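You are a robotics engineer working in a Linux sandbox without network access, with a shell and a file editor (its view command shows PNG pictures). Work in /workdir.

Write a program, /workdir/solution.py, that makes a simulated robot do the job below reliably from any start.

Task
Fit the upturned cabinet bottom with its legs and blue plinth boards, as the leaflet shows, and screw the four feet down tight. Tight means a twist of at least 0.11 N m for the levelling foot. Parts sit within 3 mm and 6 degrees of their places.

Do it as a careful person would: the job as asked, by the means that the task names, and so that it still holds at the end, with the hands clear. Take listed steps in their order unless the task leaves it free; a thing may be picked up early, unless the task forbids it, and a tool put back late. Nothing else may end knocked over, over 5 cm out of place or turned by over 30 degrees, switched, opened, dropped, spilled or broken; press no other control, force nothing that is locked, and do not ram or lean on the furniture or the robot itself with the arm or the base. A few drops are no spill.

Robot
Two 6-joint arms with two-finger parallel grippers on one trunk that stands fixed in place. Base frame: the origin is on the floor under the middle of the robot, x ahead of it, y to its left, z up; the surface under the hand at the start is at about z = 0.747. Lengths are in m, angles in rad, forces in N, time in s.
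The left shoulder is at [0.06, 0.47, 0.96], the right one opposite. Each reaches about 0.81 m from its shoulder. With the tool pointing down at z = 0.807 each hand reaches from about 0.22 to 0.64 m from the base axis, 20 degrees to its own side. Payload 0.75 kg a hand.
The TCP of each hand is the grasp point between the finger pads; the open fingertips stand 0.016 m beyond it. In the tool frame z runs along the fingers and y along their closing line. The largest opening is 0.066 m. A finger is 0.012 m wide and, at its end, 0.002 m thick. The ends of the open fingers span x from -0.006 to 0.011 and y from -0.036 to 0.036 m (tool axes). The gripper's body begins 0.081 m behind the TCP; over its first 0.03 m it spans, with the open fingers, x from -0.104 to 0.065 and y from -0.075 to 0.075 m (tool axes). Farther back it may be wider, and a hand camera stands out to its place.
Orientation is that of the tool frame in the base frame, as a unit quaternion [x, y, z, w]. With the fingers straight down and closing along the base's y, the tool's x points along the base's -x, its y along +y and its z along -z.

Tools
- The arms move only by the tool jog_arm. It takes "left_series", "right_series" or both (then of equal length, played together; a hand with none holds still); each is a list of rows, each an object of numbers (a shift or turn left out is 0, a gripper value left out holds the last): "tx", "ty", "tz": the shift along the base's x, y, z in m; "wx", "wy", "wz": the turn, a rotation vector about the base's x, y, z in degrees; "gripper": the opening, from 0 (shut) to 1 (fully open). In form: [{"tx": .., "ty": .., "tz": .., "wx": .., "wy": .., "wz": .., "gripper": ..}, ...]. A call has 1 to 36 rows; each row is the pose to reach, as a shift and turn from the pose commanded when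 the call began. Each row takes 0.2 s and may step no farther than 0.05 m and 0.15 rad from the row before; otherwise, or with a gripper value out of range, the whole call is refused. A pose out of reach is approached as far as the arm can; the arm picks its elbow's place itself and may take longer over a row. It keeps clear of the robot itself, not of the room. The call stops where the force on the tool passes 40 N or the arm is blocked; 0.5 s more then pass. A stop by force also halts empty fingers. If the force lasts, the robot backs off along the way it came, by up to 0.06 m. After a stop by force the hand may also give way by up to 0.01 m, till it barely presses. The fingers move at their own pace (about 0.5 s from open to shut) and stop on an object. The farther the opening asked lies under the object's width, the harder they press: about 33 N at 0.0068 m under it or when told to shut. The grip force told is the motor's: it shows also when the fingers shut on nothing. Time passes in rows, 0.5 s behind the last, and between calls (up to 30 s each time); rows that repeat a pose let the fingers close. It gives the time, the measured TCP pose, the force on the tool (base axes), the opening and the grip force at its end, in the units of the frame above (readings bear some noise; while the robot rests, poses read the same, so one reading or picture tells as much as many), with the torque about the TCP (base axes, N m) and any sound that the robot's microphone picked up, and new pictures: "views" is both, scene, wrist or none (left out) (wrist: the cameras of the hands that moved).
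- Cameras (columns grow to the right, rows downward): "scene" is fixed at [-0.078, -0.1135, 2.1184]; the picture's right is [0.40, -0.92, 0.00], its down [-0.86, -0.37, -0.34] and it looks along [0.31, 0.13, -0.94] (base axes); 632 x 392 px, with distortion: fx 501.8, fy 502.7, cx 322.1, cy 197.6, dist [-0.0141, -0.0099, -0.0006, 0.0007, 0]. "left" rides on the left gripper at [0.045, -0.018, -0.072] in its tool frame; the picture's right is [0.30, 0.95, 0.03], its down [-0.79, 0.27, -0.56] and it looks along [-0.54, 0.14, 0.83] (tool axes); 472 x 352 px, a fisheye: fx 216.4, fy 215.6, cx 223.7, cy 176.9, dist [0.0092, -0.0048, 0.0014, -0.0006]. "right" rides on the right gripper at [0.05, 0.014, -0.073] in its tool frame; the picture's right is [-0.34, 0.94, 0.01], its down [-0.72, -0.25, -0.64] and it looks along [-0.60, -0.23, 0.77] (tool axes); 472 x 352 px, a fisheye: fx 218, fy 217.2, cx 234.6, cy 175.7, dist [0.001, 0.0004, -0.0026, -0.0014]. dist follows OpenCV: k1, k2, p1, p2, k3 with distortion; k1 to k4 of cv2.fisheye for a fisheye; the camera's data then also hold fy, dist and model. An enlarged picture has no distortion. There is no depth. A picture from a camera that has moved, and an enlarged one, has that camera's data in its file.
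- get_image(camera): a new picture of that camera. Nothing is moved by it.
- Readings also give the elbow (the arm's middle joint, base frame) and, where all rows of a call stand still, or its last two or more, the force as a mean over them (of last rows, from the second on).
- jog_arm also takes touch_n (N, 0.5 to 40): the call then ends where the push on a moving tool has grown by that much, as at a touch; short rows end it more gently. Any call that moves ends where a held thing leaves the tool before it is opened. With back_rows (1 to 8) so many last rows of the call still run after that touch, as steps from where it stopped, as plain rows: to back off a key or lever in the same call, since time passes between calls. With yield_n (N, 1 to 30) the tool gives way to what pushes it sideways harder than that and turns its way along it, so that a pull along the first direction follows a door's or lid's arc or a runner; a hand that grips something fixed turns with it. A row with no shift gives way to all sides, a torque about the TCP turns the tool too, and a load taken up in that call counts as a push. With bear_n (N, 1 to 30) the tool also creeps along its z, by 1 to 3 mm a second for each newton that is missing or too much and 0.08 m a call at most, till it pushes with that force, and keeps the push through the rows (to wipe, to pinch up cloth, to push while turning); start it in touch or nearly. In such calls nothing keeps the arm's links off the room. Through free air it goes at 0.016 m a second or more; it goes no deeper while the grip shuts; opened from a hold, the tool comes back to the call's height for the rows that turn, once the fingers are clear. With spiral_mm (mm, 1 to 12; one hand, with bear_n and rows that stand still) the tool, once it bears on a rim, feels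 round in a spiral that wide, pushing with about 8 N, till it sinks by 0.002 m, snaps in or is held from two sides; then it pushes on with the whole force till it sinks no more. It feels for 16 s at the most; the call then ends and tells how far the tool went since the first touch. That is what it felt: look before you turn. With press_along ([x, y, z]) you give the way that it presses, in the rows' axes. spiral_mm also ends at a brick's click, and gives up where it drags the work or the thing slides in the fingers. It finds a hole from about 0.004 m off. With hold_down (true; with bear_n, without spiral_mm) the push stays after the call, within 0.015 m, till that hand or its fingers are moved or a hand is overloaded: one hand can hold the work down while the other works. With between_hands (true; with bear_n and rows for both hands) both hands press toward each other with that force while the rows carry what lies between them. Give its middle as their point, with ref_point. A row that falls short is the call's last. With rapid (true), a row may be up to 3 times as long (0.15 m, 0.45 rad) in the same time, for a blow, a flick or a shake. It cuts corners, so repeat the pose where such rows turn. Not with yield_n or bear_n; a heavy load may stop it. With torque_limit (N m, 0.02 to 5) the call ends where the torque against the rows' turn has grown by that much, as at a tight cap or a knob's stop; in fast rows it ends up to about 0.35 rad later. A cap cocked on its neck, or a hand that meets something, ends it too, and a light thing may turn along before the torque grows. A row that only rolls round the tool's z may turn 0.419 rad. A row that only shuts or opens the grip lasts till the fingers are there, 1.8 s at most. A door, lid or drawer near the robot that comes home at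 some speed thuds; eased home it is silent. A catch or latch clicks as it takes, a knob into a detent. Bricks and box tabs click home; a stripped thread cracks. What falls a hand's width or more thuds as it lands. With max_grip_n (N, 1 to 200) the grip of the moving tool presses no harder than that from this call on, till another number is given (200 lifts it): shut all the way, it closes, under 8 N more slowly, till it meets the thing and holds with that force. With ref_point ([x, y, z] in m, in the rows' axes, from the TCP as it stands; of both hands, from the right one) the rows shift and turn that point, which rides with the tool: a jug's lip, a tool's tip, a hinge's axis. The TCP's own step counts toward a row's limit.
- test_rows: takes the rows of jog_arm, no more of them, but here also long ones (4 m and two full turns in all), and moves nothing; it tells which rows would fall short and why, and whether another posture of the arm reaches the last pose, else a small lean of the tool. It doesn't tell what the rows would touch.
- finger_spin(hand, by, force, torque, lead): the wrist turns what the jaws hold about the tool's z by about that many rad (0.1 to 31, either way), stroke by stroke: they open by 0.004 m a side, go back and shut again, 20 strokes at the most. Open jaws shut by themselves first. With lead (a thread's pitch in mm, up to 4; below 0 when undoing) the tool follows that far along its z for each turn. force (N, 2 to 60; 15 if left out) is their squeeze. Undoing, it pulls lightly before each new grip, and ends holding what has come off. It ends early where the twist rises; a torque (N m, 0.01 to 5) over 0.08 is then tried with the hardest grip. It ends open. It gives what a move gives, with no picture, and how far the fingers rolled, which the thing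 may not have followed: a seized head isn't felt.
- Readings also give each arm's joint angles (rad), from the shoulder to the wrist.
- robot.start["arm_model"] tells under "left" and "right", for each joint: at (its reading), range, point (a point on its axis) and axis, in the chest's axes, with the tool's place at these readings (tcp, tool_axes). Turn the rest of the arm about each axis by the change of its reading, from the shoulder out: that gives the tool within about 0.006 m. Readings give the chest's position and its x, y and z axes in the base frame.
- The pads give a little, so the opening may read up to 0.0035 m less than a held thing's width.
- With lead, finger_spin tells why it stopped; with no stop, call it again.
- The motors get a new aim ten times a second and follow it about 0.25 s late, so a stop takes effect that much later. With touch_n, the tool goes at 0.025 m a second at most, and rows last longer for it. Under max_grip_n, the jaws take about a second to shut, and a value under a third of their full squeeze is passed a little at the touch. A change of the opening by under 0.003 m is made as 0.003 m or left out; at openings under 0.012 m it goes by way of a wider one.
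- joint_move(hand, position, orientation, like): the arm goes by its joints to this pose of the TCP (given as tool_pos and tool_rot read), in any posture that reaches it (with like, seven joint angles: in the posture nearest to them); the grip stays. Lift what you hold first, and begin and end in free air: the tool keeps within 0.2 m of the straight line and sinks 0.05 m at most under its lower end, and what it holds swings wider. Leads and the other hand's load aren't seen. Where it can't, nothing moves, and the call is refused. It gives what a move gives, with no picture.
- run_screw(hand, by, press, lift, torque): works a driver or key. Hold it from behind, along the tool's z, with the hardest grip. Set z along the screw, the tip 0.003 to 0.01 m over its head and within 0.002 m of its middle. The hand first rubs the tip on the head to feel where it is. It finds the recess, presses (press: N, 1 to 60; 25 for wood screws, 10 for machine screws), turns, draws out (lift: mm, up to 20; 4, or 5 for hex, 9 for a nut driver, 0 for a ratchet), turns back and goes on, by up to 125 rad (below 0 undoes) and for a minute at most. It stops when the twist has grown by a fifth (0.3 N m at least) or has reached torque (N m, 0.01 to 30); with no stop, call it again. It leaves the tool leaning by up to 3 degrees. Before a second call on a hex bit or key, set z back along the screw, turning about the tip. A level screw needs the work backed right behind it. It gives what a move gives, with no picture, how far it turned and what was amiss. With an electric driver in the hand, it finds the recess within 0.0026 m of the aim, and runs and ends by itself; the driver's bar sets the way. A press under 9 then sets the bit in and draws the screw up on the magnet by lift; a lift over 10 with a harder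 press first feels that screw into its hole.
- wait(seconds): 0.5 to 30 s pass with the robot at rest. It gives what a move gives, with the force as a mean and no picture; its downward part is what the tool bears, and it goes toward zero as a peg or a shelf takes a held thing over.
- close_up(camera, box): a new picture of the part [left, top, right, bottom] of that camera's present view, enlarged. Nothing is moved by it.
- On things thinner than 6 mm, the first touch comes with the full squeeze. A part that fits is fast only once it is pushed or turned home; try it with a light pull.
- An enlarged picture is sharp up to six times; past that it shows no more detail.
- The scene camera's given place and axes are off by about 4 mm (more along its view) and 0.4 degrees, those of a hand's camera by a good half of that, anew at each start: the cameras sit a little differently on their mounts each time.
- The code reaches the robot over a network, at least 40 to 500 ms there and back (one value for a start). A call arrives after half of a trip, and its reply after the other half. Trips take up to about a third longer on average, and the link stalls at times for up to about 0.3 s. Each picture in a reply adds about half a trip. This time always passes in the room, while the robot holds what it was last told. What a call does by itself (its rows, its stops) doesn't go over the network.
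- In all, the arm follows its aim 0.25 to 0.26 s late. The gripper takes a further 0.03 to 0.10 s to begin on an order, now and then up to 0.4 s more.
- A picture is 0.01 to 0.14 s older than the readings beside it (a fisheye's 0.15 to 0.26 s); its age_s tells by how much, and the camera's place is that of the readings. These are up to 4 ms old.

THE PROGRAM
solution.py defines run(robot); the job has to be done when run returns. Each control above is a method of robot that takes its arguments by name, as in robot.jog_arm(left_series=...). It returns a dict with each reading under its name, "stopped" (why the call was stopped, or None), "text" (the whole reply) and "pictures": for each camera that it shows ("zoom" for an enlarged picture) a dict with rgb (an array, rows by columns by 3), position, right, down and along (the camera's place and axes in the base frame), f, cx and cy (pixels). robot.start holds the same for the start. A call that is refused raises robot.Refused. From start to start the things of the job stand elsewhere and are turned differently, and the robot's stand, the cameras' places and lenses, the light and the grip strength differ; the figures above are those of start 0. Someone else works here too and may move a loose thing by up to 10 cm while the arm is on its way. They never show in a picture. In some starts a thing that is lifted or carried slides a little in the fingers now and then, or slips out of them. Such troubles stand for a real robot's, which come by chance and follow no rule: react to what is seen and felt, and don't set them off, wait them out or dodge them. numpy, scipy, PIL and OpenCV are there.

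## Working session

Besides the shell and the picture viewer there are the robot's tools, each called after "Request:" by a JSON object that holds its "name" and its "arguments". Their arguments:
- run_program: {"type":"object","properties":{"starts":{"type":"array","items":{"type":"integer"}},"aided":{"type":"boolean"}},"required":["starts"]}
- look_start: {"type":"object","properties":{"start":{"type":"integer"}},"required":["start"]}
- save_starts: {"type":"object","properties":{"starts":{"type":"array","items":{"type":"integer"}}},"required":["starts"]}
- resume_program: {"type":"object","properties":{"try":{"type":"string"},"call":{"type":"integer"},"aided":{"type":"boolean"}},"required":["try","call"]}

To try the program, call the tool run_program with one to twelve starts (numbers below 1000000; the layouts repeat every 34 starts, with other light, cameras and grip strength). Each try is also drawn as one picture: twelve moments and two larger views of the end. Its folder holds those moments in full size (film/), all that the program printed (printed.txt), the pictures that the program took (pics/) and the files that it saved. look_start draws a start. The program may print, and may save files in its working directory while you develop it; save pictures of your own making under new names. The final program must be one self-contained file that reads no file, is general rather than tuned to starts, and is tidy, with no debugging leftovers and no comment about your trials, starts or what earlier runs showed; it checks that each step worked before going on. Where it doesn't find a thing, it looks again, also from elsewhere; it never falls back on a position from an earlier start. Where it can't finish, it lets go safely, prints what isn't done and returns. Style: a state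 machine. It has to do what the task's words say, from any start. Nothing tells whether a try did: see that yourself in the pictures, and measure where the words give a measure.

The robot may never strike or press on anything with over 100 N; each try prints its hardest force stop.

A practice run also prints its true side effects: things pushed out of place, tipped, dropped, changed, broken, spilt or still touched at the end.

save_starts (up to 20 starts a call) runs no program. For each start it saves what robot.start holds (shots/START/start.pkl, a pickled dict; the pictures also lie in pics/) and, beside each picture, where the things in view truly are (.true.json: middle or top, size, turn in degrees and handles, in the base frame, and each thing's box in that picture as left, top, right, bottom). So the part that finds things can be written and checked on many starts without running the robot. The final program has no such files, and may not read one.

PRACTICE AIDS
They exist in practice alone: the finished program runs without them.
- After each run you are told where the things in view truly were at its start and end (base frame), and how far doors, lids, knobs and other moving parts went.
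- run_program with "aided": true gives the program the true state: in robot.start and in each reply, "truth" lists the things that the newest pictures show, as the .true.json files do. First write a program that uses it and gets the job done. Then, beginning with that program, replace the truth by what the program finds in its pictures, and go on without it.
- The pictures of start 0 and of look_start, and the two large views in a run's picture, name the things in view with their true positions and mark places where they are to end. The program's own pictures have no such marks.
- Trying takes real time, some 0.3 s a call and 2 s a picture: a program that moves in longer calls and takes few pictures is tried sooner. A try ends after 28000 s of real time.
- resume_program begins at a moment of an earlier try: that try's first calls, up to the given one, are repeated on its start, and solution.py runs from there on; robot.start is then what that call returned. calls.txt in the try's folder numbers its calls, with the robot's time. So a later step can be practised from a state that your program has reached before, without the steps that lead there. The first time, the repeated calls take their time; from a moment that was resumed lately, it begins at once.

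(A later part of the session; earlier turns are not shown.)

```bash
cd /workdir; cat src/e_arm.py src/f_plan.py
```

```text
# ---------------------------------------------------------------- one arm with its gripper and camera

FULL_OPEN = 0.066
DOWN = np.diag([-1.0, 1.0, -1.0])
DEAD_BAND = np.array([4.5, 11.5, 7.0, 2.3, 1.0, 6.0]) * 1e-3


def finger_section(z):
    """Lowest x, highest x and thickness of a finger at this place along the tool."""
    s = (16 * MM - z) / (76 * MM)
    return -(2 + 11 * s) * MM, (11 + 19 * s) * MM, (2.5 + 27 * s) * MM


def finger_solids(width):
    solids = Solids()
    ends = np.array([16, 10, 3, -5, -15, -27, -42, -60]) * MM
    for z1, z0 in zip(ends, ends[1:]):
        x0, x1, thick = finger_section(z0)
        for side in (-1, 1):
            solids += Solids.box((x0, side * (width / 2 + (16 * MM - z1) / 12), z0),
                                 (x1, side * (width / 2 + thick), z1 + MM))
    return solids


class Arm:
    """Moves one hand to poses given in the world that the cameras see."""

    def __init__(self, robot, side):
        self.robot, self.side = robot, side
        start = robot.start
        self.chain = Chain(start['arm_model'][side], np.array(start['chest position']))
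        self.play, self.load = np.zeros(6), 0.0
        self.reading = self._read(start)
        self.calibration = Calibration(self.chain, inv(self.reading) @ View(start['pictures'][side]).T,
                                       np.array([0.45, 0, 0.78]))
        self._absorb(start)
        self.command = self._command(self.chain.angles(self.reading), self.play)

    def _read(self, reply):
        return pose(Rotation.from_quat(reply[self.side + '_tool_rot']).as_matrix(), reply[self.side + '_tool_pos'])

    def _absorb(self, reply):
        before, self.reading = self.reading, self._read(reply)
        self.calibration.moved(self.chain.angles(self.reading) - self.chain.angles(before))
        self.width = reply[self.side + '_gripper_width']
        self.force = np.array(reply[self.side + '_force'])
        self.torque = np.array(reply[self.side + '_torque'])

    @property
    def T(self):
        return self.calibration.tool(self.reading)

    @property
    def camera(self):
        return self.calibration.camera(self.reading)

    def slack(self, T):
        return self.chain.slack(self.calibration.reading_for(T))

    def _command(self, q, play):
        return self.chain.tool(q + play - self.chain.sag(q))

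    def jog(self, steps, width=None, **options):
        """Plays rows given as steps from the present command, and keeps track of that command."""
        rows = [dict(zip(('tx', 'ty', 'tz', 'wx', 'wy', 'wz'), map(float, np.r_[s[:3], s[3:] / DEG]))) for s in steps]
        if width is not None:
            rows[0]['gripper'] = float(np.clip(width / FULL_OPEN, 0, 1))
        reply = self.robot.jog_arm(**{self.side + '_series': rows}, **options)
        self._absorb(reply)
        self.command = nudge(self.command, np.asarray(steps[-1], float))
        if reply['stopped']:
            self.command, self.load = self._command(self.chain.angles(self.reading), self.play / 2), 0.0
        return reply

    def follow(self, joints, width=None, free=True, **options):
        """Moves through these joint readings, making up for the joints' friction and sag."""
        plays = [self.play]
        for change in np.diff(np.r_[[self.chain.angles(self.reading)], joints], axis=0):
            plays.append(np.clip(plays[-1] + 8 * change, -DEAD_BAND, DEAD_BAND))
        path = [self.command]
        for command in self._command(joints, np.array(plays[1:])):
            last, step = path[-1], gap(path[-1], command)
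            n = int(np.ceil(max(norm(step[:3]) / 0.048, norm(step[3:]) / 0.145, 0.1)))
            path += [nudge(last, step * i / n) for i in range(1, n + 1)]
        for i in range(1, len(path), 36):
            reply = self.jog(gap(self.command, np.array(path[i:i + 36])), width, **options)
            if reply['stopped']:
                return reply
        self.play = plays[-1]
        if free:
            error = gap(self.chain.tool(joints[-1]), self.reading)
            self.command = nudge(self.command, (0.7 if norm(error[:3]) < 4 * MM else 0.9) * error)
        return reply

    def joints(self, T):
        return self.chain.angles(self.calibration.reading_for(T))

    def straight(self, T, pace):
        """The joint readings along a straight line to a pose, at so much a row."""
        here = self.T
        step = gap(here, T)
        n = int(np.ceil(max(norm(step[:3]) / pace, norm(step[3:]) / min(0.12, 8 * pace), 0.1)))
        return self.joints(nudge(here, np.outer(np.arange(1, n + 1) / n, step)))

    def line(self, T, pace=0.02, width=None, **options):
        return self.follow(self.straight(T, pace), width, **options)

    def poise(self, T, way=-Z, point=(0, 0, 0), within=1.2 * MM, tries=3):
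        """Comes to a pose with every joint already turning as it will along the way beyond.

        Tells how far this point of the tool then lies beside its line."""
        q = self.joints(T)
        onward = self.joints(shift(5 * MM * way) @ T) - q
        run_up = onward + np.where(onward < -2e-4, -1, 1) * (0.4 * DEAD_BAND + 0.003)
        for _ in range(tries):
            lead_in = self.straight(self.chain.tool(q - run_up) @ inv(self.chain.tool(q)) @ T, 0.015)[:-1]
            self.follow(np.r_[lead_in, q - np.outer([1, 1, 0.6, 0.3, 0, 0], run_up)])
            error = gap(self.T, T, at(self.T, point))
            beside = norm(np.cross(error[:3], way))
            if beside < within and abs(error[:3] @ way) < 2.5 * within and norm(error[3:]) < 0.7 * DEG:
                break
        return beside

    def push(self, T, point, force, beyond=4 * MM, step=5 * MM, way=-Z):
        """Goes along the way toward a pose, pressing harder where it is held up, up to this force.

        Each joint is led by what the force bends it, so that nothing is shoved sideways.
        Tells how far the point of the tool stays short."""
        levers = self.chain.levers(T, point) @ way
        bend = levers * self.chain.SOFTNESS
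        stiffness = 1 / (levers @ bend)

        def short():
            return (at(T, point) - at(self.T, point)) @ way
        for _ in range(40):
            before = short()
            stride = min(step, (force - self.load) / stiffness + MM, before + beyond + MM)
            if self.load >= force or before < -beyond:
                break
            q = self.joints(shift((stride / 2 - before) * way) @ T) + bend * (self.load + stiffness * stride / 2)
            if self.follow(np.array([q, q]), free=False)['stopped']:
                break
            self.load = max(0.0, self.load + stiffness * (stride - before + short()))
        return short()

    def relax(self):
        """Stops pressing, and stays where it is."""
        self.play, self.load = np.zeros(6), 0.0
        step = gap(self.command, self._command(self.chain.angles(self.reading), self.play))
        self.jog(np.outer([0.33, 0.67, 1], step))

    def grip(self, width, **options):
        return self.jog(np.zeros((2, 6)), width, **options)

    def direction(self, way):
        """A direction of the world in the axes of the rows."""
        T = self.T
        a, b = self.calibration.reading_for(np.array([T, shift(5 * MM * way) @ T]))
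        return [float(c) for c in unit(b[:3, 3] - a[:3, 3])]

    def _view(self, picture):
        view = View(picture)
        self.reading = view.T @ inv(self.calibration.mount)
        view.T = self.camera
        view.fingers = finger_solids(self.width).moved(self.T)
        if view.fisheye:
            v, u = np.indices(view.blind.shape)
            view.blind = np.hypot(u - view.centre[0], v - view.centre[1]) > 215
        return view

    def look(self):
        self.lens = self._view(self.robot.get_image(camera=self.side)['pictures'][self.side])
        return self.lens

    def zoom(self, points, margin=12):
        """An enlarged picture that holds these points."""
        self.lens.T = self.camera
        uv = np.clip(self.lens.project(points), 0, self.lens.size)
        half = np.clip((uv.max(0) - uv.min(0)).max() / 2 + margin, 60, 172)
        middle = np.clip((uv.max(0) + uv.min(0)) / 2, half, self.lens.size - half)
        box = [int(c) for c in np.r_[middle - half, middle + half]]
        return self._view(self.robot.close_up(camera=self.side, box=box)['pictures']['zoom'])


# ---------------------------------------------------------------- room to move, grasps and regrasps

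class Terrain:
    """A map of heights that tells how far points are from whatever stands on the table."""

    CELL = 1.5 * MM
    CORNER = np.array([0.05, -0.75])
    RADII = np.array([0, 1, 2, 3, 4, 6, 8, 11]) * CELL

    def __init__(self, solids, ground):
        self.height = np.full((620, 1100), ground, np.float32)
        for T, half, is_round in zip(solids.T, solids.half, solids.is_round):
            extent = abs(T[:2, :3]) @ half
            low, high = self._cells(T[:2, 3] - extent), self._cells(T[:2, 3] + extent) + 1
            window = self.height[low[0]:high[0], low[1]:high[1]]
            xy = (np.stack(np.indices(window.shape), -1) + low) * self.CELL + self.CORNER
            p, up = (xy - T[:2, 3]) @ T[:2, :3], np.where(abs(T[2, :3]) < 1e-6, 1e-6, T[2, :3])
            a, b = (-half - 0.3 * MM - p) / up, (half + 0.3 * MM - p) / up
            top = np.maximum(a, b).min(-1)
            hit = np.minimum(a, b).max(-1) < top
            if is_round and abs(up[2]) > 0.98:
                hit &= norm(p[..., :2]) < half[0] + MM
            np.maximum(window, np.where(hit, top + T[2, 3], 0), out=window, casting='unsafe')
        sizes = np.rint(2 * self.RADII / self.CELL).astype(int) + 1
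        self.grown = np.stack([cv2.dilate(self.height, cv2.getStructuringElement(cv2.MORPH_ELLIPSE, (n, n)))
                               for n in sizes], -1)

    def _cells(self, xy):
        return np.clip(np.rint((xy - self.CORNER) / self.CELL).astype(int), 0, np.array(self.height.shape) - 1)

    def heights(self, points):
        ij = self._cells(points[..., :2])
        return self.grown[ij[..., 0], ij[..., 1]]

    def clearance(self, points):
        above = points[..., 2:].astype(np.float32) - self.heights(points)
        beside = np.sqrt((np.maximum(above, 0) ** 2 + self.RADII.astype(np.float32) ** 2).min(-1))
        return np.where(above[..., 0] < 0, above[..., 0], beside)


def hand_points(width):
    """Points on the fingers and the gripper's body, and the room that each of them needs."""
    points = []
    for z in np.array([16, 10, 3, -5, -14, -24, -35, -47, -60, -75]) * MM:
        x0, x1, thick = finger_section(max(z, -60 * MM))
        points += [(x, side * (width / 2 + y), z) for x in (x0, (x0 + x1) / 2, x1)
                   for y in (0, thick) for side in (-1, 1)]
    for x0, x1, y, z0, z1 in np.array([(-35, 35, 75, -111, -81), (-104, -35, 35, -150, -81),
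                                       (35, 68, 33, -111, -59), (-38, 38, 38, -230, -150)]) * MM:
        xs, ys = (np.linspace(a, b, int((b - a) / 0.017) + 2) for a, b in ((x0, x1), (-y, y)))
        points += [(a, b, z1) for a in xs for b in ys]
        points += [(a, b, z0) for a in (x0, x1) for b in (-y, 0, y)]
    points = np.array(points)
    return points, np.interp(-points[:, 2], [-0.016, 0.03, 0.07], [1.0 * MM, 2.0 * MM, 5 * MM])


PAD = np.array([4, 0, 7]) * MM


class Grasps:
    """The ways to hold one kind of part: the tool's poses in the part's frame, and their costs."""

    def __init__(self, kind, shape, k):
        d = DIM
        if kind == 'socket':
            width, axes, spots = 2 * d['cup'], (X, Y), [((0, 0, 17.5), 0)]
        elif kind == 'leg':
            width, axes, spots = 2 * d['leg'], (X, Y), [((0, 0, 54), 0), ((0, 0, 38), 0.5), ((0, 0, 17), 0.8)]
        elif kind == 'foot':
            width, spots = 2 * d['foot_r'], [((0, 0, 7.5), 0)]
            axes = [rot(i * np.pi / 12 * Z) @ X for i in range(12)]
        else:
            offsets = (0, 15, 30) if kind == 'short' else (0, 20, 40, 75, 105)
            width, axes = 2 * d['board'], (Y,)
            spots = [((s * x, 0, 53), (x / 45) ** 2) for x in offsets for s in ((-1, 1) if x else (1,))]
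        self.width = width * k * MM
        self.opening = min(self.width + 16 * MM, FULL_OPEN)
        poses, costs = [], []
        leans = np.arange(-180, 180, 7.5) if kind in ('socket', 'leg', 'foot') else np.arange(-60, 61, 7.5)
        for (spot, cost), axis, side, lean in itertools.product(spots, axes, (-1, 1), leans):
            R = np.c_[np.cross(side * axis, -Z), side * axis, -Z] @ rot(lean * DEG * Y)
            poses.append(pose(R, np.array(spot) * k * MM - R @ PAD))
            costs.append(cost)
        poses = np.array(poses)
        clear = shape.solids.distance(apply(poses, hand_points(self.width + 3 * MM)[0])).min(1) > 0.5 * MM
        self.poses, self.costs = poses[clear], np.array(costs)[clear]


def pose_costs(arm, tools, terrain, opening):
    """How awkward it is for an arm to bring its open hand to each of these poses from above."""
    shape, tools = tools.shape[:-2], tools.reshape(-1, 4, 4)
    costs = np.full(len(tools), np.inf)
    lean = np.arccos(np.clip(-tools[:, 2, 2], -1, 1))
    index = np.flatnonzero((lean < 62 * DEG) & (abs(tools[:, 2, 1]) < 0.8)
                           & (norm(arm.chain.wrist(tools) - arm.chain.shoulder) < arm.chain.reach + 0.03))
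    if not len(index):
        return costs.reshape(shape)
    readings = arm.calibration.reading_for(tools[index], rounds=1)
    slack = np.minimum(arm.chain.slack(readings), arm.chain.slack(shift(0.05 * Z) @ readings) + 3 * MM)
    spin = arm.chain.angles(readings)[:, 5]
    index, spin, slack = index[slack > 0], spin[slack > 0], slack[slack > 0]
    points, needs = hand_points(opening)
    room = np.concatenate([np.zeros(0)] + [(terrain.clearance(apply(tools[index[i:i + 2000]], points)) - needs).min(1)
                                           for i in range(0, len(index), 2000)])
    costs[index] = np.where(room < 0, np.inf, (lean[index] / (30 * DEG)) ** 2 + 0.03 * spin ** 2
                            + 2 * np.maximum(1 - room / (4 * MM), 0) ** 2 + 2 * np.maximum(1 - slack / 0.015, 0) ** 2)
    return costs.reshape(shape)


class Move:
    """One arm takes a part with this grasp and puts it at the goal; final tells a place from a stop on the way."""

    def __init__(self, cost, arm, grasp, goal, final):
        self.cost, self.arm, self.grasp, self.goal, self.final = cost, arm, grasp, goal, final


def plan_move(arms, grasps, T, goals, terrain, stops=None, shunned=None):
    """The first move of the cheapest way from pose T to one of the goals, if need be by way of stops."""
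    def table(poses, opening):
        tools = poses[:, None] @ grasps.poses
        return np.hstack([pose_costs(arm, tools, terrain, opening) + grasps.costs / 2 for arm in arms])

    start = table(T[None], grasps.opening)[0] + (0 if shunned is None else shunned)
    ends = table(goals, grasps.width + 9 * MM)
    poses, onward = goals, 1.5 * ends
    if stops is not None and len(stops[0]):
        between = table(stops[0], grasps.opening)
        remaining = np.full(len(between), np.inf)
        for _ in range(3):
            by_grasp = np.minimum(onward.min(0), (between + remaining[:, None]).min(0))
            remaining = (between + by_grasp).min(1) + stops[1]
        poses, onward = np.r_[goals, stops[0]], np.r_[onward, between + remaining[:, None]]
    i, j = np.unravel_index((onward + start).argmin(), onward.shape)
    count = len(grasps.poses)
    return Move(onward[i, j] + start[j], arms[j // count], grasps.poses[j % count], poses[i], i < len(goals))


def resting_places(kind, shape, P, k, terrain, lying):
    """Free places on the kit board where a part can be put down, and the cost of using each."""
    flat = [(np.eye(3), 0.0 if kind != 'socket' else 3.0)]
    if lying and kind in ('leg', 'foot'):
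        flat.append((rot(np.pi / 2 * X), 1.0))
    yaws = np.arange(0, 360, 30) * DEG
    spots = [(x, y) for x in range(-360, 361, 16) for y in (-120, -60, -20, 0, 20, 60, 114, 145, 176)]
    points = thin(shape.points, 120)
    poses, costs = [], []
    for (R, cost), level in itertools.product(flat, (0, MAT_Z)):
        turned = shape.points @ R.T
        low = turned[:, 2].min()
        sole = thin(shape.points[turned[:, 2] < low + 2.5 * MM], 16)
        centre = (turned.min(0) + turned.max(0)) / 2 * [1, 1, 0] + low * Z
        local = pose(t=np.c_[spots, np.full(len(spots), level)] * k * MM)[:, None] @ turn(np.outer(yaws, Z))
        T = (P @ local @ pose(R, -centre)).reshape(-1, 4, 4)
        ground = (T @ np.r_[sole[0], 1])[:, 2, None]
        body = apply(T, points)
        free = (terrain.heights(body)[..., 4] < np.maximum(body[..., 2] - 4 * MM, ground + 3 * MM)).all(1)
        borne = (terrain.heights(apply(T, sole * 1.3))[..., 0] > ground - 3 * MM).all(1)
        poses.append(T[free & borne])
        costs.append(np.full(len(poses[-1]), cost))
    if kind == 'socket':
        T = np.array([P @ pose(rot(yaw * Z), np.array([x, 145, -4]) * k * MM)
                      for x in range(-120, 121, 15) for yaw in (0, np.pi)])
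        free = (terrain.heights(apply(T, points))[..., 4] < T[:, 2, 3, None] + 3 * MM).all(1)
        poses.append(T[free])
        costs.append(np.zeros(free.sum()))
    poses, costs = np.concatenate(poses), np.concatenate(costs)
    index = np.argsort(norm(poses[:, :2, 3] - [0.33, 0]) + np.random.default_rng(0).uniform(0, 0.25, len(poses))
                       + 0.02 * costs)[:160]
    return poses[index], costs[index] + 3.0
```

```bash
cd /workdir; cat ex.py dv.py devlog.py tr.py; cat solution.py
```

```text
import sys; sys.path.insert(0,'/workdir')
import devlog,pickle,time,traceback
asm=devlog.build(); globals().update({k:v for k,v in asm.__dict__.items() if not k.startswith('__')})
from PIL import Image
np.set_printoptions(precision=2,suppress=True,linewidth=200)
exec(open('/workdir/dv.py').read().split('np.set_printoptions')[1].split('\n',1)[1])
exec('def find_panel'+open('/workdir/tmp/p1.py').read().split('def find_panel')[1].split('if __name__')[0])
U=np.array([1e3]*3+[57.3]*3)
SH=build_shapes(DIM)
PARK={'left':pose(rot(60*DEG*Z)@DOWN,[0.2,0.75,1.05]),'right':pose(rot(-60*DEG*Z)@DOWN,[0.2,-0.75,1.05])}
def transit(a,T,width=None):
    q0,q1=a.chain.angles(a.reading),a.joints(T)
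    for n in range(1,200):
        qs=q0+(q1-q0)*(np.arange(n+1)/n)[:,None]; Ts=a.chain.tool(qs); d=gap(Ts[:-1],Ts[1:])
        if norm(d[:,:3]).max()<.035 and norm(d[:,3:]).max()<.125: break
    return a.follow(qs[1:],width)
class W: pass
def snap(w,name,view,items):
    Image.fromarray(overlay(view,items,z=2,g=.6)).save(f'{w.R.n:03d}_{name}.jpg',quality=88)
def landmark(w):
    s=w.S['panel']
    for kind,T in w.fitted: s=s+w.S[kind].moved(inv(w.P)@T)
    return s
def fix(w,a,views,others=Solids(),tries=3000):
    sh=landmark(w); piv=at(w.P,sh.middle)
    cov=a.calibration.doubt(a.reading,piv)*2+covariance(.5*MM,.002)
    f=search(sh,w.P,views,cov,others,tries=tries)
    cam=w.P@inv(f.T)@a.camera
    print('   fix %.2f n=%d'%(f.score,f.count),gap(a.camera,cam,a.T[:3,3])*U)
    if f.score>.45:
        noise=np.linalg.inv(f.information-np.linalg.inv(cov)+np.diag([1e2]*6))*.5+covariance(.1*MM,.0003)
        a.calibration.update(a.reading,cam,noise,piv)
        for v in views: v.T=a.camera; v.fingers=finger_solids(a.width).moved(a.T)
    return f
def setup(robot):
    w=W(); w.R=R=devlog.Logged(robot); w.arms={h:Arm(R,h) for h in PARK}; w.fitted=[]
    for h,a in w.arms.items(): transit(a,PARK[h])
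    r=R.get_image(camera='scene'); c=View(r['pictures']['scene']); w.truth=r['truth']
    q,P=find_panel(c); P=P@turn(np.pi*Z*(P[1,0]<0))
    u,v=c.project(P[:3,3]); half=.27/c.pixel_size(P[:3,3])
    z=View(R.close_up(camera='scene',box=[int(x) for x in (max(0,u-half),max(0,v-half*.62),min(632,u+half),min(392,v+half*.62))])['pictures']['zoom'])
    k=np.mean([t['size'][0] for t in w.truth if t['name'].startswith('short')])/.1299
    w.k=k; w.S={n:s.scaled(k*MM) for n,s in SH.items()}
    f=search(w.S['panel'],P,[c],covariance([.004,.004,.02],[.005,.005,.03])); f=refine(w.S['panel'],f.T,[z],covariance([.01,.01,.03],[.004,.004,.03]),reaches=(10,8,6,4,3,2,1.5,1.5),prior=P)
    w.P=f.T; print('panel',f.score,k,w.P[:3,3],rotvec(w.P[:3,:3])/DEG)
    for h,a in w.arms.items():
        for i,(dz,spin,tilt) in enumerate(((.2,0,20),(.13,-70,10),(.15,70,0))):
            p=w.P[:3,3]+dz*Z; az=heading(p-a.chain.shoulder); p=p-.05*rot(az*Z)@X
            transit(a,pose(rot(az*Z)@rot(-tilt*DEG*Y*0)@rot(spin*DEG*Z)@DOWN,p))
            v=a.look(); f=fix(w,a,[v],tries=30000 if i==0 else 6000); snap(w,'cal',v,[(w.S['panel'],w.P)])
        print(h,a.calibration.state*1e3)
        transit(a,PARK[h])
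    w.parts=[]
    for t in w.truth:
        kind=KIND[t['name']]; T=pose(rot(t['yaw']*DEG*Z),t['centre']); T=T@shift(-w.S[kind].middle)
        w.parts.append([kind,T])
    return w
def grasp_frame(T,point,yaw,tilt=0):
    return T@pose(rot(yaw*Z)@DOWN@rot(tilt*Y),point)@shift((-4*MM,0,-7*MM))
def pick(w,a,part,G,open_,size):
    kind,T=part; sh=w.S[kind]
    hover=T@G@shift(-.05*Z); high=hover.copy(); high[2,3]=max(high[2,3],.95)
    transit(a,high,open_); a.line(hover)
    v=a.zoom(apply(T,sh.points),45)
    f=search(sh,T,[v],covariance([6*MM,6*MM,6*MM],[.02,.02,.06]))
    print('  seen %.2f'%f.score,gap(T,f.T)*U); snap(w,'see',v,[(sh,f.T)])
    T=part[1]=f.T
    a.line(T@G@shift(-.025*Z)); print('  settle',a.settle(T@G@shift(-.025*Z))*U)
    a.line(T@G,.01); print('  at',gap(a.T,T@G)*U); a.settle(T@G,within=1.2*MM,tries=1)
    a.grip(0); print('  width %.1f of %.1f'%(a.width*1e3,size*w.k),gap(a.T,T@G)*U)
    a.held=inv(a.camera)@T; a.shape=sh
    r=a.line(shift(.03*Z)@a.T,.01)
    up=a.T.copy(); up[2,3]=.95; a.line(up)
def inhand(w,a,v,wide=False):
    T=a.camera@a.held
    f=search(a.shape,T,[v],covariance([2*MM,2*MM,2*MM],[.03,.04,.03],a.T[:3,:3]) if wide else covariance(.7*MM,.015),tries=3000)
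    print('   inhand %.2f n=%d'%(f.score,f.count),gap(inv(a.T)@T,inv(a.T)@f.T)*U,'tool frame',(inv(a.T)@f.T)[:3,3]*1e3)
    a.held=inv(a.camera)@f.T
def tool_for(a,goal): return goal@inv(a.held)@inv(a.calibration.bracket())
def part_pose(a): return a.camera@a.held
def aim(w,a,goal,point,wide=False):
    p=at(inv(a.T)@part_pose(a),point)
    print('  settle',a.settle(tool_for(a,goal),p)*U)
def see(w,a,goal,wide=False,name='aim'):
    l=a.look(); v=a.zoom(np.r_[apply(goal,a.shape.points),apply(part_pose(a),a.shape.points)],40)
    inhand(w,a,v,wide); fix(w,a,[l,v],a.shape.solids.moved(part_pose(a)))
    snap(w,name,v,[(landmark(w),w.P,(0,255,0)),(a.shape,part_pose(a))])
    print('   part-goal',gap(goal,part_pose(a))*U)
def press(w,a,goal,rows=3,**k):
    r=a.jog(np.zeros((rows,6)),press_along=a.direction(-Z),**k)
    print('  press',k,'->',gap(goal,part_pose(a))*U,r['stopped'],tail(r)); return r
def tail(r): return ' | '.join(l for l in r['text'].split('\n') if not l.startswith(('left_','right_','chest','truth')))[:420]
def choose(a,part,goal,point,yaws,sym):
    best=None
    for y in yaws:
        for tilt in (0,10,-10,20,-20,30,-30):
            G=grasp_frame(np.eye(4),point,y,tilt*DEG)
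            for s in sym:
                g=goal@turn(s*Z)
                sl=min(a.slack(T@G) for T in (part[1],g,shift(.1*Z)@g,shift(.1*Z)@part[1]))
                cost=abs(tilt)/30+.1*abs(a.joints(g@G)[5])+.1*abs(a.joints(part[1]@G)[5])+100*max(0,.01-sl)
                if best is None or cost<best[0]: best=(cost,G,g,tilt)
    return best
def slot(w,i,j,z=0): return w.P@shift(np.array([i*DIM['leg_x'],j*DIM['leg_y'],z])*w.k*MM)
def put(w,kind,goal,point,yaws,sym,open_,size,depth,tip=(0,0,0)):
    opts=[(choose(a,p,goal,np.array(point)*w.k*MM,yaws,sym),a,p) for a in w.arms.values() for p in w.parts if p[0]==kind]
    (cost,G,goal,tilt),a,part=min(opts,key=lambda o:o[0][0]); print(kind,a.side,'cost',cost,'tilt',tilt,part[1][:3,3],'call',w.R.n)
    for b in w.arms.values():
        if b is not a and norm(b.T[:3,3]-PARK[b.side][:3,3])>.1: transit(b,PARK[b.side])
    pick(w,a,part,G,open_,size); w.parts=[p for p in w.parts if p is not part]
    T=tool_for(a,goal); high=T.copy(); high[2,3]=max(.95,T[2,3]+depth+.03); transit(a,high)
    a.line(tool_for(a,shift((depth+.02)*Z)@goal)); see(w,a,goal,True)
    a.line(tool_for(a,shift((depth+.005)*Z)@goal),.005); aim(w,a,shift((depth+.005)*Z)@goal,tip); see(w,a,goal)
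    aim(w,a,shift((depth+.003)*Z)@goal,tip)
    return a,goal
def release(w,a,kind,goal,open_):
    a.grip(open_); a.line(a.T@shift(-.04*Z),.01); w.fitted.append((kind,goal))
    v=a.zoom(apply(goal,w.S[kind].points),60); fix(w,a,[v]); f=search(w.S[kind],goal,[v],covariance(2*MM,.03))
    print('  after %.2f'%f.score,gap(goal,f.T)*U); snap(w,'done',v,[(w.S[kind],f.T)])
    up=a.T.copy(); up[2,3]=.95; a.line(up)
    devlog.checkpoint(w,w.R.n); print('CHECKPOINT',w.R.n)
def resume(robot,path):
    devlog.Logged.real=robot; return pickle.load(open('/workdir/runs/'+path,'rb'))
def solids_of(w,skip=None):
    s=(kit_fittings()+leaflet()).scaled(w.k*MM).moved(w.P)
    for kind,T in w.fitted+[p for p in w.parts if p is not skip]: s=s+w.S[kind].solids.moved(T)
    return s
def terrain(w,skip=None): return Terrain(solids_of(w,skip),w.P[2,3]+TABLE_Z*MM)
def loose(w,skip=None):
    s=Solids()
    for p in w.parts:
        if p is not skip: s=s+w.S[p[0]].solids.moved(p[1])
    return s
def carry(w,a,T,width=None):
    low=np.r_[hand_points(.05)[0],apply(inv(a.T)@part_pose(a),a.shape.points) if getattr(a,'held',None) is not None else np.zeros((0,3))]
    z=w.P[2,3]+.115
    up=lambda T:shift(max(0,z-apply(T,low)[:,2].min())*Z)@T
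    if norm(up(a.T)-a.T).max()>.003: a.line(up(a.T),.02)
    transit(a,up(T),width)
def pick(w,a,part,G,g):
    kind,T=part; sh=w.S[kind]; a.held=None
    carry(w,a,T@G,g.opening); a.line(shift(.05*Z)@T@G)
    v=a.zoom(apply(T,sh.points),45)
    f=search(sh,T,[v],covariance([6*MM,6*MM,6*MM],[.02,.02,.06]),solids_of(w,part).near(T[:3,3],.15))
    print('  seen %.2f'%f.score,gap(T,f.T)*U); snap(w,'see',v,[(sh,f.T)])
    T=part[1]=f.T
    print('  poise',a.poise(shift(.028*Z)@T@G,within=1.5*MM)*1e3)
    r=a.line(T@G,.008); print('  at',gap(T@G,a.T)*U,r['stopped'])
    a.grip(0); print('  width %.1f of %.1f'%(a.width*1e3,g.width*1e3),gap(T@G,a.T)*U)
    a.held=inv(a.camera)@T; a.shape=sh
    r=a.line(shift(.035*Z)@a.T,.008); assert not r['stopped'],r['stopped']
def aim(w,a,goal,point,wide=False):
    p=at(inv(a.T)@part_pose(a),point)
    print('  poise %.1f'%(1e3*a.poise(tool_for(a,goal),point=p)),gap(goal,part_pose(a))*U,'call',w.R.n)
def see(w,a,goal,wide=False,name='aim'):
    l=a.look(); v=a.zoom(np.r_[apply(goal,a.shape.points),apply(part_pose(a),a.shape.points)],40)
    inhand(w,a,v,wide); fix(w,a,[l,v],a.shape.solids.moved(part_pose(a))+loose(w))
    v.fingers=v.fingers+a.shape.solids.moved(part_pose(a)); im=overlay(v,[(landmark(w),w.P,(0,255,0))]); v.fingers=finger_solids(a.width).moved(a.T)
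    im2=overlay(v,[(a.shape,part_pose(a))]); im0=overlay(v,[]); ch=(im2!=im0).any(2); im[ch]=im2[ch]; Image.fromarray(im).save(f'{w.R.n:03d}_{name}.jpg',quality=88)
    print('   part-goal',gap(goal,part_pose(a))*U)
def fetch(w,kind,goals,depth,tip=(0,0,0)):
    g=Grasps(kind,w.S[kind],w.k)
    while True:
        t0=time.time(); opts=[]
        for p in w.parts:
            if p[0]==kind:
                te=terrain(w,p); m=plan_move(list(w.arms.values()),g,p[1],goals,te)
                if m.cost>3: m=plan_move(list(w.arms.values()),g,p[1],goals,te,resting_places(kind,w.S[kind],w.P,w.k,te,p[1][2,2]<.5))
                opts.append((m,p))
        m,part=min(opts,key=lambda o:o[0].cost); a=m.arm; goal=m.goal
        print(kind,a.side,'cost %.1f'%m.cost,'final',m.final,'lean %.0f'%(np.arccos(min(1,-(goal@m.grasp)[2,2]))/DEG),part[1][:3,3],at(inv(w.P),goal[:3,3])*1e3,'call',w.R.n,'%.1fs'%(time.time()-t0))
        assert m.cost<50
        for b in w.arms.values():
            if b is not a and norm(b.T[:3,3]-PARK[b.side][:3,3])>.1: b.held=None; carry(w,b,PARK[b.side]); 
        pick(w,a,part,m.grasp,g)
        carry(w,a,tool_for(a,goal))
        if m.final: break
        a.line(tool_for(a,shift(.03*Z)@goal)); w.parts=[p for p in w.parts if p is not part]; see(w,a,goal,True); w.parts.append(part)
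        aim(w,a,shift(.006*Z)@goal,(0,0,0)); press(w,a,goal,rows=8,bear_n=2); part[1]=part_pose(a)
        a.grip(g.opening); a.held=None; a.line(shift(.04*Z)@a.T,.008)
    w.parts=[p for p in w.parts if p is not part]
    a.line(tool_for(a,shift((depth+.02)*Z)@goal)); see(w,a,goal,True)
    aim(w,a,shift((depth+.008)*Z)@goal,tip); see(w,a,goal)
    aim(w,a,shift((depth+.003)*Z)@goal,tip)
    return a,goal,g
def release(w,a,kind,goal,open_):
    a.grip(open_); a.held=None; r=a.line(shift(.04*Z)@a.T,.008); assert not r['stopped']
    l=a.look(); v=a.zoom(apply(goal,w.S[kind].points),60); fix(w,a,[l,v],w.S[kind].solids.moved(goal)+loose(w)); f=search(w.S[kind],goal,[v],covariance(2*MM,.03),solids_of(w).near(goal[:3,3],.15))
    print('  after %.2f'%f.score,gap(goal,f.T)*U); snap(w,'done',v,[(w.S[kind],f.T)]); w.fitted.append((kind,goal))
    devlog.checkpoint(w,w.R.n); print('CHECKPOINT',w.R.n)
    assert f.score>.4 and norm(gap(goal,f.T)[:3])<.004
def variants(T,n): return np.array([T@turn(i*2*np.pi/n*Z) for i in range(n)])
def tail(r): return ' | '.join(l for l in r['text'].split('\n') if not l.startswith(('left_','right_','chest','truth','clock')) and 'joints allow' not in l)[:300]
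def press(w,a,goal,rows=3,**k):
    r=a.jog(np.zeros((rows,6)),press_along=a.direction(-Z),**k)
    print('  press',k,'->',gap(goal,part_pose(a))*U,a.force,tail(r)); return r
def insert(w,a,goal,depth,force=20):
    for i in range(3):
        press(w,a,goal,bear_n=force,spiral_mm=4)
        see(w,a,goal,name='in')
        e=gap(goal,part_pose(a))
        if e[2]<.003: break
        if e[2]>depth-.003:
            a.line(shift(.006*Z)@a.T,.004); aim(w,a,shift((depth+.003)*Z)@goal,(0,0,0))
def st(a,goal,txt): print('  %s'%txt,gap(goal,part_pose(a))*U,'F',a.force,'M',a.torque,'load %.1f w %.1f'%(a.load,a.width*1e3))
def insert(w,a,goal,depth,force=25,tip=(0,0,0)):
    for i in range(4):
        p=at(inv(a.T)@part_pose(a),tip); a.load=0.
        left=a.push(tool_for(a,goal),p,8,step=.004); st(a,goal,'push8')
        if left>depth-.003: left=a.push(tool_for(a,goal),p,14,step=.004); st(a,goal,'push14')
        if left<depth-.003:
            left=a.push(tool_for(a,goal),p,force,step=.007); st(a,goal,'home'); a.relax(); st(a,goal,'relaxed'); return
        a.relax(); see(w,a,goal,name='rim'); a.line(shift(.006*Z)@a.T,.004); aim(w,a,shift((depth+.003)*Z)@goal,tip)
    raise Exception('not in')
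def pick(w,a,part,G,g):
    kind,T=part; sh=w.S[kind]; a.held=None
    carry(w,a,T@G,g.opening); a.line(shift(.05*Z)@T@G)
    for i in range(5):
        v=a.zoom(apply(T,sh.points),45)
        oth=solids_of(w,part).near(T[:3,3],.15)
        f=search(sh,T,[v],covariance([6*MM,6*MM,6*MM],[.02,.02,.06]),oth)
        if f.score<.6: f=max(f,search(sh,T,[v],covariance([35*MM,35*MM,2*MM],[.01,.01,.1]),oth,tries=30000),key=lambda f:f.score)
        print('  seen %.2f'%f.score,gap(T,f.T)*U,w.R.n); snap(w,'see',v,[(sh,f.T)])
        d=norm(gap(T,f.T)[:3]); T=part[1]=f.T
        if i and d<.003: break
        print('  poise',a.poise(shift(.032*Z)@T@G,within=1.5*MM)*1e3)
    r=a.line(T@G,.008); print('  at',gap(T@G,a.T)*U,r['stopped'])
    a.grip(0); print('  width %.1f of %.1f'%(a.width*1e3,g.width*1e3),gap(T@G,a.T)*U)
    a.held=inv(a.camera)@T; a.shape=sh
    r=a.line(shift(.035*Z)@a.T,.008); assert not r['stopped'],r['stopped']
def inhand(w,a,v,wide=False):
    T=a.camera@a.held
    f=search(a.shape,T,[v],covariance([4*MM,1.5*MM,5*MM],[.02,.06,.02],a.T[:3,:3]),tries=6000)
    print('   inhand %.2f n=%d'%(f.score,f.count),gap(inv(a.T)@T,inv(a.T)@f.T)*U,'tool frame',(inv(a.T)@f.T)[:3,3]*1e3)
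    a.held=inv(a.camera)@f.T
import glob,pickle,os,sys,time
_src=''.join(open(f).read() for f in sorted(glob.glob('/workdir/src/[a-z]_*.py')))
open('/workdir/tmp/_all.py','w').write(_src)
exec(compile(_src,'/workdir/tmp/_all.py','exec'))
from PIL import Image
np.set_printoptions(precision=2,suppress=True,linewidth=200)
def load(p): return pickle.load(open(p,'rb'))
def lift(rgb,g=.6): return (255*(rgb/255.)**g).astype(np.uint8)
def overlay(view,items,z=2,others=Solids(),g=.6,crop=None):
    im=cv2.resize(lift(view.rgb,g),None,fx=z,fy=z,interpolation=cv2.INTER_CUBIC)
    for it in items:
        sh,T=it[:2]; col=it[2] if len(it)>2 else (255,0,0)
        e=sh.edges[seen_edges(sh,T,view.eye,others+view.fingers)]
        uv=view.project(apply(T,e[:,:3]))
        for u,v in uv[view.usable(uv)]:
            cv2.circle(im,(int((u+.5)*z*4-2),int((v+.5)*z*4-2)),4,col,-1,cv2.LINE_AA,2)
    if crop is not None:
        u,v=view.project(crop[0]); r=crop[1]
        im=cv2.getRectSubPix(im,(2*r,2*r),(float((u+.5)*z),float((v+.5)*z)))
    return im
def sheet(ims,cols,path='/workdir/tmp/m.png',scale=1):
    w=max(i.shape[1] for i in ims);h=max(i.shape[0] for i in ims)
    W=Image.new('RGB',(w*cols,h*((len(ims)+cols-1)//cols)))
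    for i,im in enumerate(ims): W.paste(Image.fromarray(im),((i%cols)*w,(i//cols)*h))
    if scale!=1: W=W.resize((int(W.width*scale),int(W.height*scale)),Image.LANCZOS)
    W.save(path)
KIND={'leg socket':'socket','square leg':'leg','levelling foot':'foot','long plinth board':'long','short plinth board':'short'}
import pickle,glob,sys,types,os,time
def build():
    src=''.join(open(f).read() for f in sorted(glob.glob('/workdir/src/[a-z]_*.py')))
    open('asm_src.py','w').write(src)
    m=types.ModuleType('asm'); sys.modules['asm']=m
    exec(compile(src,os.path.abspath('asm_src.py'),'exec'),m.__dict__); return m
class Logged:
    """robot wrapper: counts calls, keeps replies, survives pickling"""
    real=None
    def __init__(s,robot): Logged.real=robot; s.start=robot.start; s.Refused=robot.Refused; s.n=0; s.log=[]; s.truth=robot.start.get('truth')
    def __getstate__(s): return {'n':s.n}
    def __setstate__(s,d): s.__dict__.update(d); s.log=[]; s.start=Logged.real.start if Logged.real else None; s.Refused=Logged.real.Refused if Logged.real else Exception; s.truth=None
    def __getattr__(s,name):
        if name.startswith('__'): raise AttributeError(name)
        def f(**k):
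            r=getattr(Logged.real,name)(**k); s.n+=1
            s.log.append((s.n,name,k,r)); s.truth=r.get('truth',s.truth)
            return r
        return f
    def save(s): pickle.dump(s.log,open('log.pkl','wb'))
def checkpoint(obj,n): pickle.dump(obj,open(f'ck{n}.pkl','wb'))
import json,numpy as np
def things(s):
    th={}
    for c in ['scene','left','right']:
        for t in json.load(open(f'/workdir/shots/{s}/pics/000_{c}.true.json'))['things']:
            th[(t['name'],tuple(t['centre']))]=t
    return list(th.values())
import sys; sys.path.insert(0,'/workdir')
from ex import *
import ex
def run(robot):
    w=resume(robot,'011_start25/ck179.pkl')
    for a in w.arms.values(): a.load=0.
    try:
        ex.asm.PAD[:]=[.001,0,.005]
        pc=ex.asm.pose_costs
        ex.asm.pose_costs=lambda arm,tools,*x:pc(arm,tools,*x)+100*(1+tools[...,2,2])
        a,goal,g=fetch(w,'foot',variants(slot(w,-1,-1,72.85),12),.014*w.k,(0,0,-.013))
        p=at(inv(a.T)@part_pose(a),(0,0,0))
        a.push(tool_for(a,goal),p,4,step=.003); st(a,goal,'push4'); a.relax()
        see(w,a,goal,name='in')
        def spin(d,width=None,n=None,**k):
            q=a.chain.angles(a.command); n=n or int(np.ceil(abs(d)/.14)); ax=a.command[:3,2]
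            return a.jog(np.c_[np.zeros((n+2,3)),np.outer(np.minimum(np.arange(1,n+3)/n,1)*d,ax)],width,**k)
        done=False
        for s in range(9):
            a.grip(g.width+.01); spin(-2.3-a.chain.angles(a.reading)[5])
            v=a.zoom(apply(goal,a.shape.points),60); fix(w,a,[v]); f=search(a.shape,part_pose(a),[v],covariance(3*MM,[.02,.02,.15]));print('foot',f.score,gap(goal,f.T)*U); snap(w,'foot',v,[(a.shape,f.T)])
            if done: break
            a.grip(0); a.jog(np.array([[0,0,-.004,0,0,0]]*2)); st(a,goal,'grip')
            for i in range(8):
                r=spin(.56); print('   z %.1f M %.2f Fz %.0f w %.1f %s'%(gap(goal,part_pose(a))[2]*1e3,a.torque[2],a.force[2],a.width*1e3,tail(r)))
                if abs(a.torque[2])>.3: done=True; break
            a.relax()
        for t in (.15,.3,.6,1.2):
            r=w.R.finger_spin(hand=a.side,by=2,torque=t,lead=3); a._absorb(r); st(a,goal,'spin %s'%t); print(tail(r))
    except Exception: traceback.print_exc(file=sys.stdout)
    w.R.save()
```

View /workdir/start0/pics/000_scene.png

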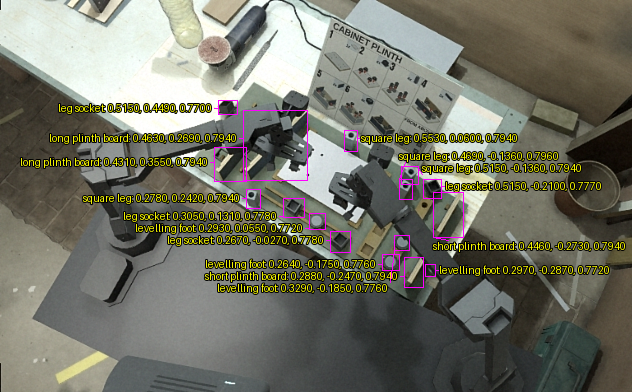

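View /workdir/start0/pics/000_left.png

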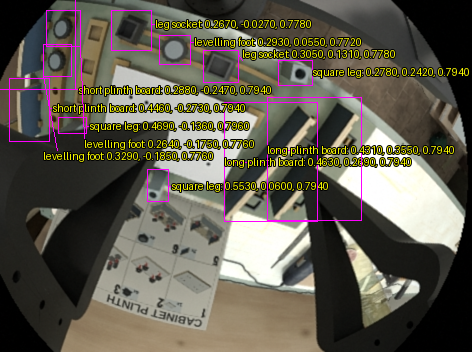

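```bash
cd /workdir; cat tmp/p1.py lg.py sh.py; ls runs; ls runs/007_start17 runs/007_start17/pics | head -60; ls shots/0 shots/0/pics; cat shots/0/pics/000_left.true.json | head -c 1500; ls tmp
```

```text
exec(open('/workdir/dv.py').read())
SH=build_shapes(DIM)
def find_panel(view,z=0.772,k=0.96):
    pitch=2*MM
    gx,gy=np.meshgrid(np.arange(0.1,0.9,pitch),np.arange(-0.5,0.7,pitch),indexing='ij')
    pts=np.stack([gx,gy,z+0*gx],-1)
    top=view.sample(view.rgb.astype(np.float32),view.project(pts))
    white=top.min(-1)-0.5*(top.max(-1)-top.min(-1))
    spots=cv2.morphologyEx(top.mean(-1),cv2.MORPH_BLACKHAT,np.ones((7,7)))/(cv2.morphologyEx(top.mean(-1),cv2.MORPH_CLOSE,np.ones((7,7)))+30)
    spots=cv2.GaussianBlur(cv2.dilate(spots,np.ones((3,3))),(0,0),1)
    o=np.stack(np.meshgrid(*[np.arange(-90,91)*2.0/k]*2,indexing='ij'),-1)
    best=(-9,)
    for yaw in np.arange(0,180,2)*DEG:
        p=o@rot(yaw*Z)[:2,:2]
        d=np.maximum(abs(p[...,0])-DIM['panel_x'],abs(p[...,1])-DIM['panel_y'])
        hole=np.hypot(abs(abs(p[...,0])-DIM['leg_x'])-DIM['dowel_x'],abs(p[...,1])-DIM['leg_y'])<2.5
        a,b=(d<-3)&(d>-14),(d>3)&(d<12)
        s=cv2.filter2D(np.log(np.maximum(white,0)+30),-1,(a/a.sum()-b/b.sum()).astype(np.float32))
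        inner=(d<-8)
        s=np.minimum(s,.5)+3*cv2.filter2D(spots,-1,(hole/hole.sum()-3*inner/inner.sum()).astype(np.float32))
        i=np.unravel_index(s.argmax(),s.shape)
        best=max(best,(s[i],yaw,tuple(pts[i])))
    return best[0],pose(rot(best[1]*Z),best[2])
if __name__=='__main__':
  for s in (8,15,25):
    L=load(f'runs/008_start{s}/log.pkl')
    pic=lambda e:View(list(e[3]['pictures'].values())[0])
    sc=[pic(e) for e in L if e[1]=='scene'][0]; tiles=[pic(e) for e in L if e[1]=='tile']
    tr=[e for e in L if e[1]=='scene'][0][3]['truth']
    t0=time.time();q,P=find_panel(sc); print(q,P[:3,3],heading(P[:3,0])/DEG,time.time()-t0)
    k=np.mean([t['size'][0] for t in tr if t['name'].startswith('long')])/.2535
    sh=SH['panel'].scaled(k*MM)
    f=search(sh,P,[sc],[.004,.004,.02,.005,.005,.03]); f=refine(sh,f.T,tiles,[.01,.01,.03,.02,.02,.03],reaches=(10,8,6,4,3,2,1.5,1.5))
    print(k,f.score,f.T[:3,3]*1000,rotvec(f.T[:3,:3])/DEG, f.T[:3,2]/DEG)
    P=f.T
    out=[]
    for e in L:
        if e[1] in('left','right'):
            v=pic(e); h=e[1]
            g=search(sh,P,[v],[.008,.008,.008,.04,.04,.04])
            Tr=e[3]['T'][h]
            true=P@inv(g.T)@Tr
            out.append((h,Tr,true,g.score,g.count,g.information,g.T,e[3]['cmd'][h]))
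            print(h,'%.2f %d'%(g.score,g.count),Tr[:3,3],gap(Tr,true)*[1e3,1e3,1e3,57.3,57.3,57.3])
    pickle.dump((P,k,out),open(f'tmp/cal{s}.pkl','wb'))
import sys,pickle,glob,numpy as np
np.set_printoptions(precision=1,suppress=True,linewidth=220)
d=glob.glob('/workdir/runs/'+sys.argv[1]+'*')[0]; L=pickle.load(open(d+'/log.pkl','rb'))
a,b=int(sys.argv[2]),int(sys.argv[3]); h='right'
for n,name,k,r in L:
    if 'left_series' in k or k.get('hand')=='left': h='left'
    if 'right_series' in k or k.get('hand')=='right': h='right'
    if not a<=n<=b: continue
    if h+'_tool_pos' not in r: print(n,name,k); continue
    rows=k.get(h+'_series',[{}]); l=rows[-1]
    ex=[t for t in r['text'].split('\n') if not t.startswith(('left_','right_','chest','truth','clock')) and 'joints allow' not in t]
    print(n,h[0],len(rows),np.array([l.get(c,0)*(1e3 if c[0]=='t' else 1) for c in('tx','ty','tz','wx','wy','wz')]),{x:y for x,y in k.items() if x not in(h+'_series','press_along')} or '','pos',np.array(r[h+'_tool_pos'])*1e3,'F',np.array(r[h+'_force']),'M',r[h+'_torque'],'w %.1f %.0fN'%(r[h+'_gripper_width']*1e3,r[h+'_finger_force']),' | '.join(ex)[:230])
import sys,glob
from PIL import Image,ImageDraw
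d=glob.glob('/workdir/runs/'+sys.argv[1]+'*')[0]; cols=int(sys.argv[2]); size=int(sys.argv[3])
fs=[f for p in sys.argv[4:] for f in sorted(glob.glob(d+'/'+p+'*'))if f[-3:] in('jpg','png')]
W=Image.new('RGB',(size*cols,size*((len(fs)+cols-1)//cols)))
for i,f in enumerate(fs):
    im=Image.open(f).convert('RGB'); s=size/max(im.size); im=im.resize((int(im.width*s),int(im.height*s)),Image.LANCZOS); ImageDraw.Draw(im).text((3,3),f.split('/')[-1],fill=(255,255,0)); W.paste(im,(i%cols*size,i//cols*size))
W.save('/workdir/tmp/m.png')
003_start6
005_start6
006_start6
007_start17
007_start20
007_start30
008_start15
008_start25
008_start8
009_start8
010_start8
011_start25
012_start25
013_start25
014_start25
015_start25
016_start25
runs/007_start17:
calls.txt
film.png
log.pkl
printed.txt
solution.py
shots/0:
pics
start.pkl

shots/0/pics:
000_left.json
000_left.png
000_left.true.json
000_right.json
000_right.png
000_right.true.json
000_scene.json
000_scene.png
000_scene.true.json
{"time_s": 0.0, "things": [{"name": "leg socket", "centre": [0.515, 0.449, 0.77], "size": [0.046, 0.04, 0.036], "yaw": -85.0, "tilt": 32, "foot_top_z": [0.739, 0.801]}, {"name": "square leg", "centre": [0.553, 0.06, 0.794], "size": [0.026, 0.026, 0.069], "yaw": -92.0, "tilt": 0, "foot_top_z": [0.759, 0.829], "box": [147, 169, 168, 201]}, {"name": "leg socket", "centre": [0.305, 0.131, 0.778], "size": [0.046, 0.04, 0.036], "yaw": -99.0, "tilt": 0, "foot_top_z": [0.76, 0.796], "box": [203, 50, 238, 82]}, {"name": "square leg", "centre": [0.278, 0.242, 0.794], "size": [0.026, 0.026, 0.069], "yaw": 98.0, "tilt": 0, "foot_top_z": [0.759, 0.829], "box": [278, 60, 312, 85]}, {"name": "leg socket", "centre": [0.515, -0.21, 0.777], "size": [0.046, 0.04, 0.036], "yaw": -133.0, "tilt": 0, "foot_top_z": [0.759, 0.795]},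 {"name": "square leg", "centre": [0.515, -0.136, 0.794], "size": [0.026, 0.026, 0.069], "yaw": 154.0, "tilt": 0, "foot_top_z": [0.759, 0.829]}, {"name": "leg socket", "centre": [0.267, -0.027, 0.778], "size": [0.046, 0.04, 0.036], "yaw": 163.0, "tilt": 0, "foot_top_z": [0.76, 0.796], "box": [111, 10, 151, 50]}, {"name": "square leg", "centre": [0.469, -0.136, 0.796], "size": [0.026, 0.026, 0.069], "yaw": 81.0, "tilt": 0, "foot_top_z": [0.761, 0.831], "box": [58, 117, 86, 133]}, {"name": "long plinth board", "centre": [0.463, 0.269, 0.794], "size": [0.252, 0.053, 0.069], "yaw": -18.0, "tilt": 0, "foot_top_z": [0.759, 0.829], "box": [224, 102, 317, 221]}, {"name": "short pl_all.py
asm_src.py
cal15.pkl
cal15b.pkl
cal25.pkl
cal25b.pkl
cal8.pkl
cal8b.pkl
e1.py
e2.py
e3.py
f1.py
f2.py
f3.py
g1.py
g17.png
g2.py
g20.png
g3.py
g30.png
inst.pkl
j1.py
k1.py
k2.py
m.png
p1.py
p2.py
p2b.py
p3.py
p4.py
p5.py
p6.py
p7.py
pl1.py
pnp.pkl
q1.py
q2.py
s0.png
s1.png
s1.py
s2.py
s3.py
shape0.py
v1.pyls: cannot access 'runs/007_start17/pics': No such file or directory
```

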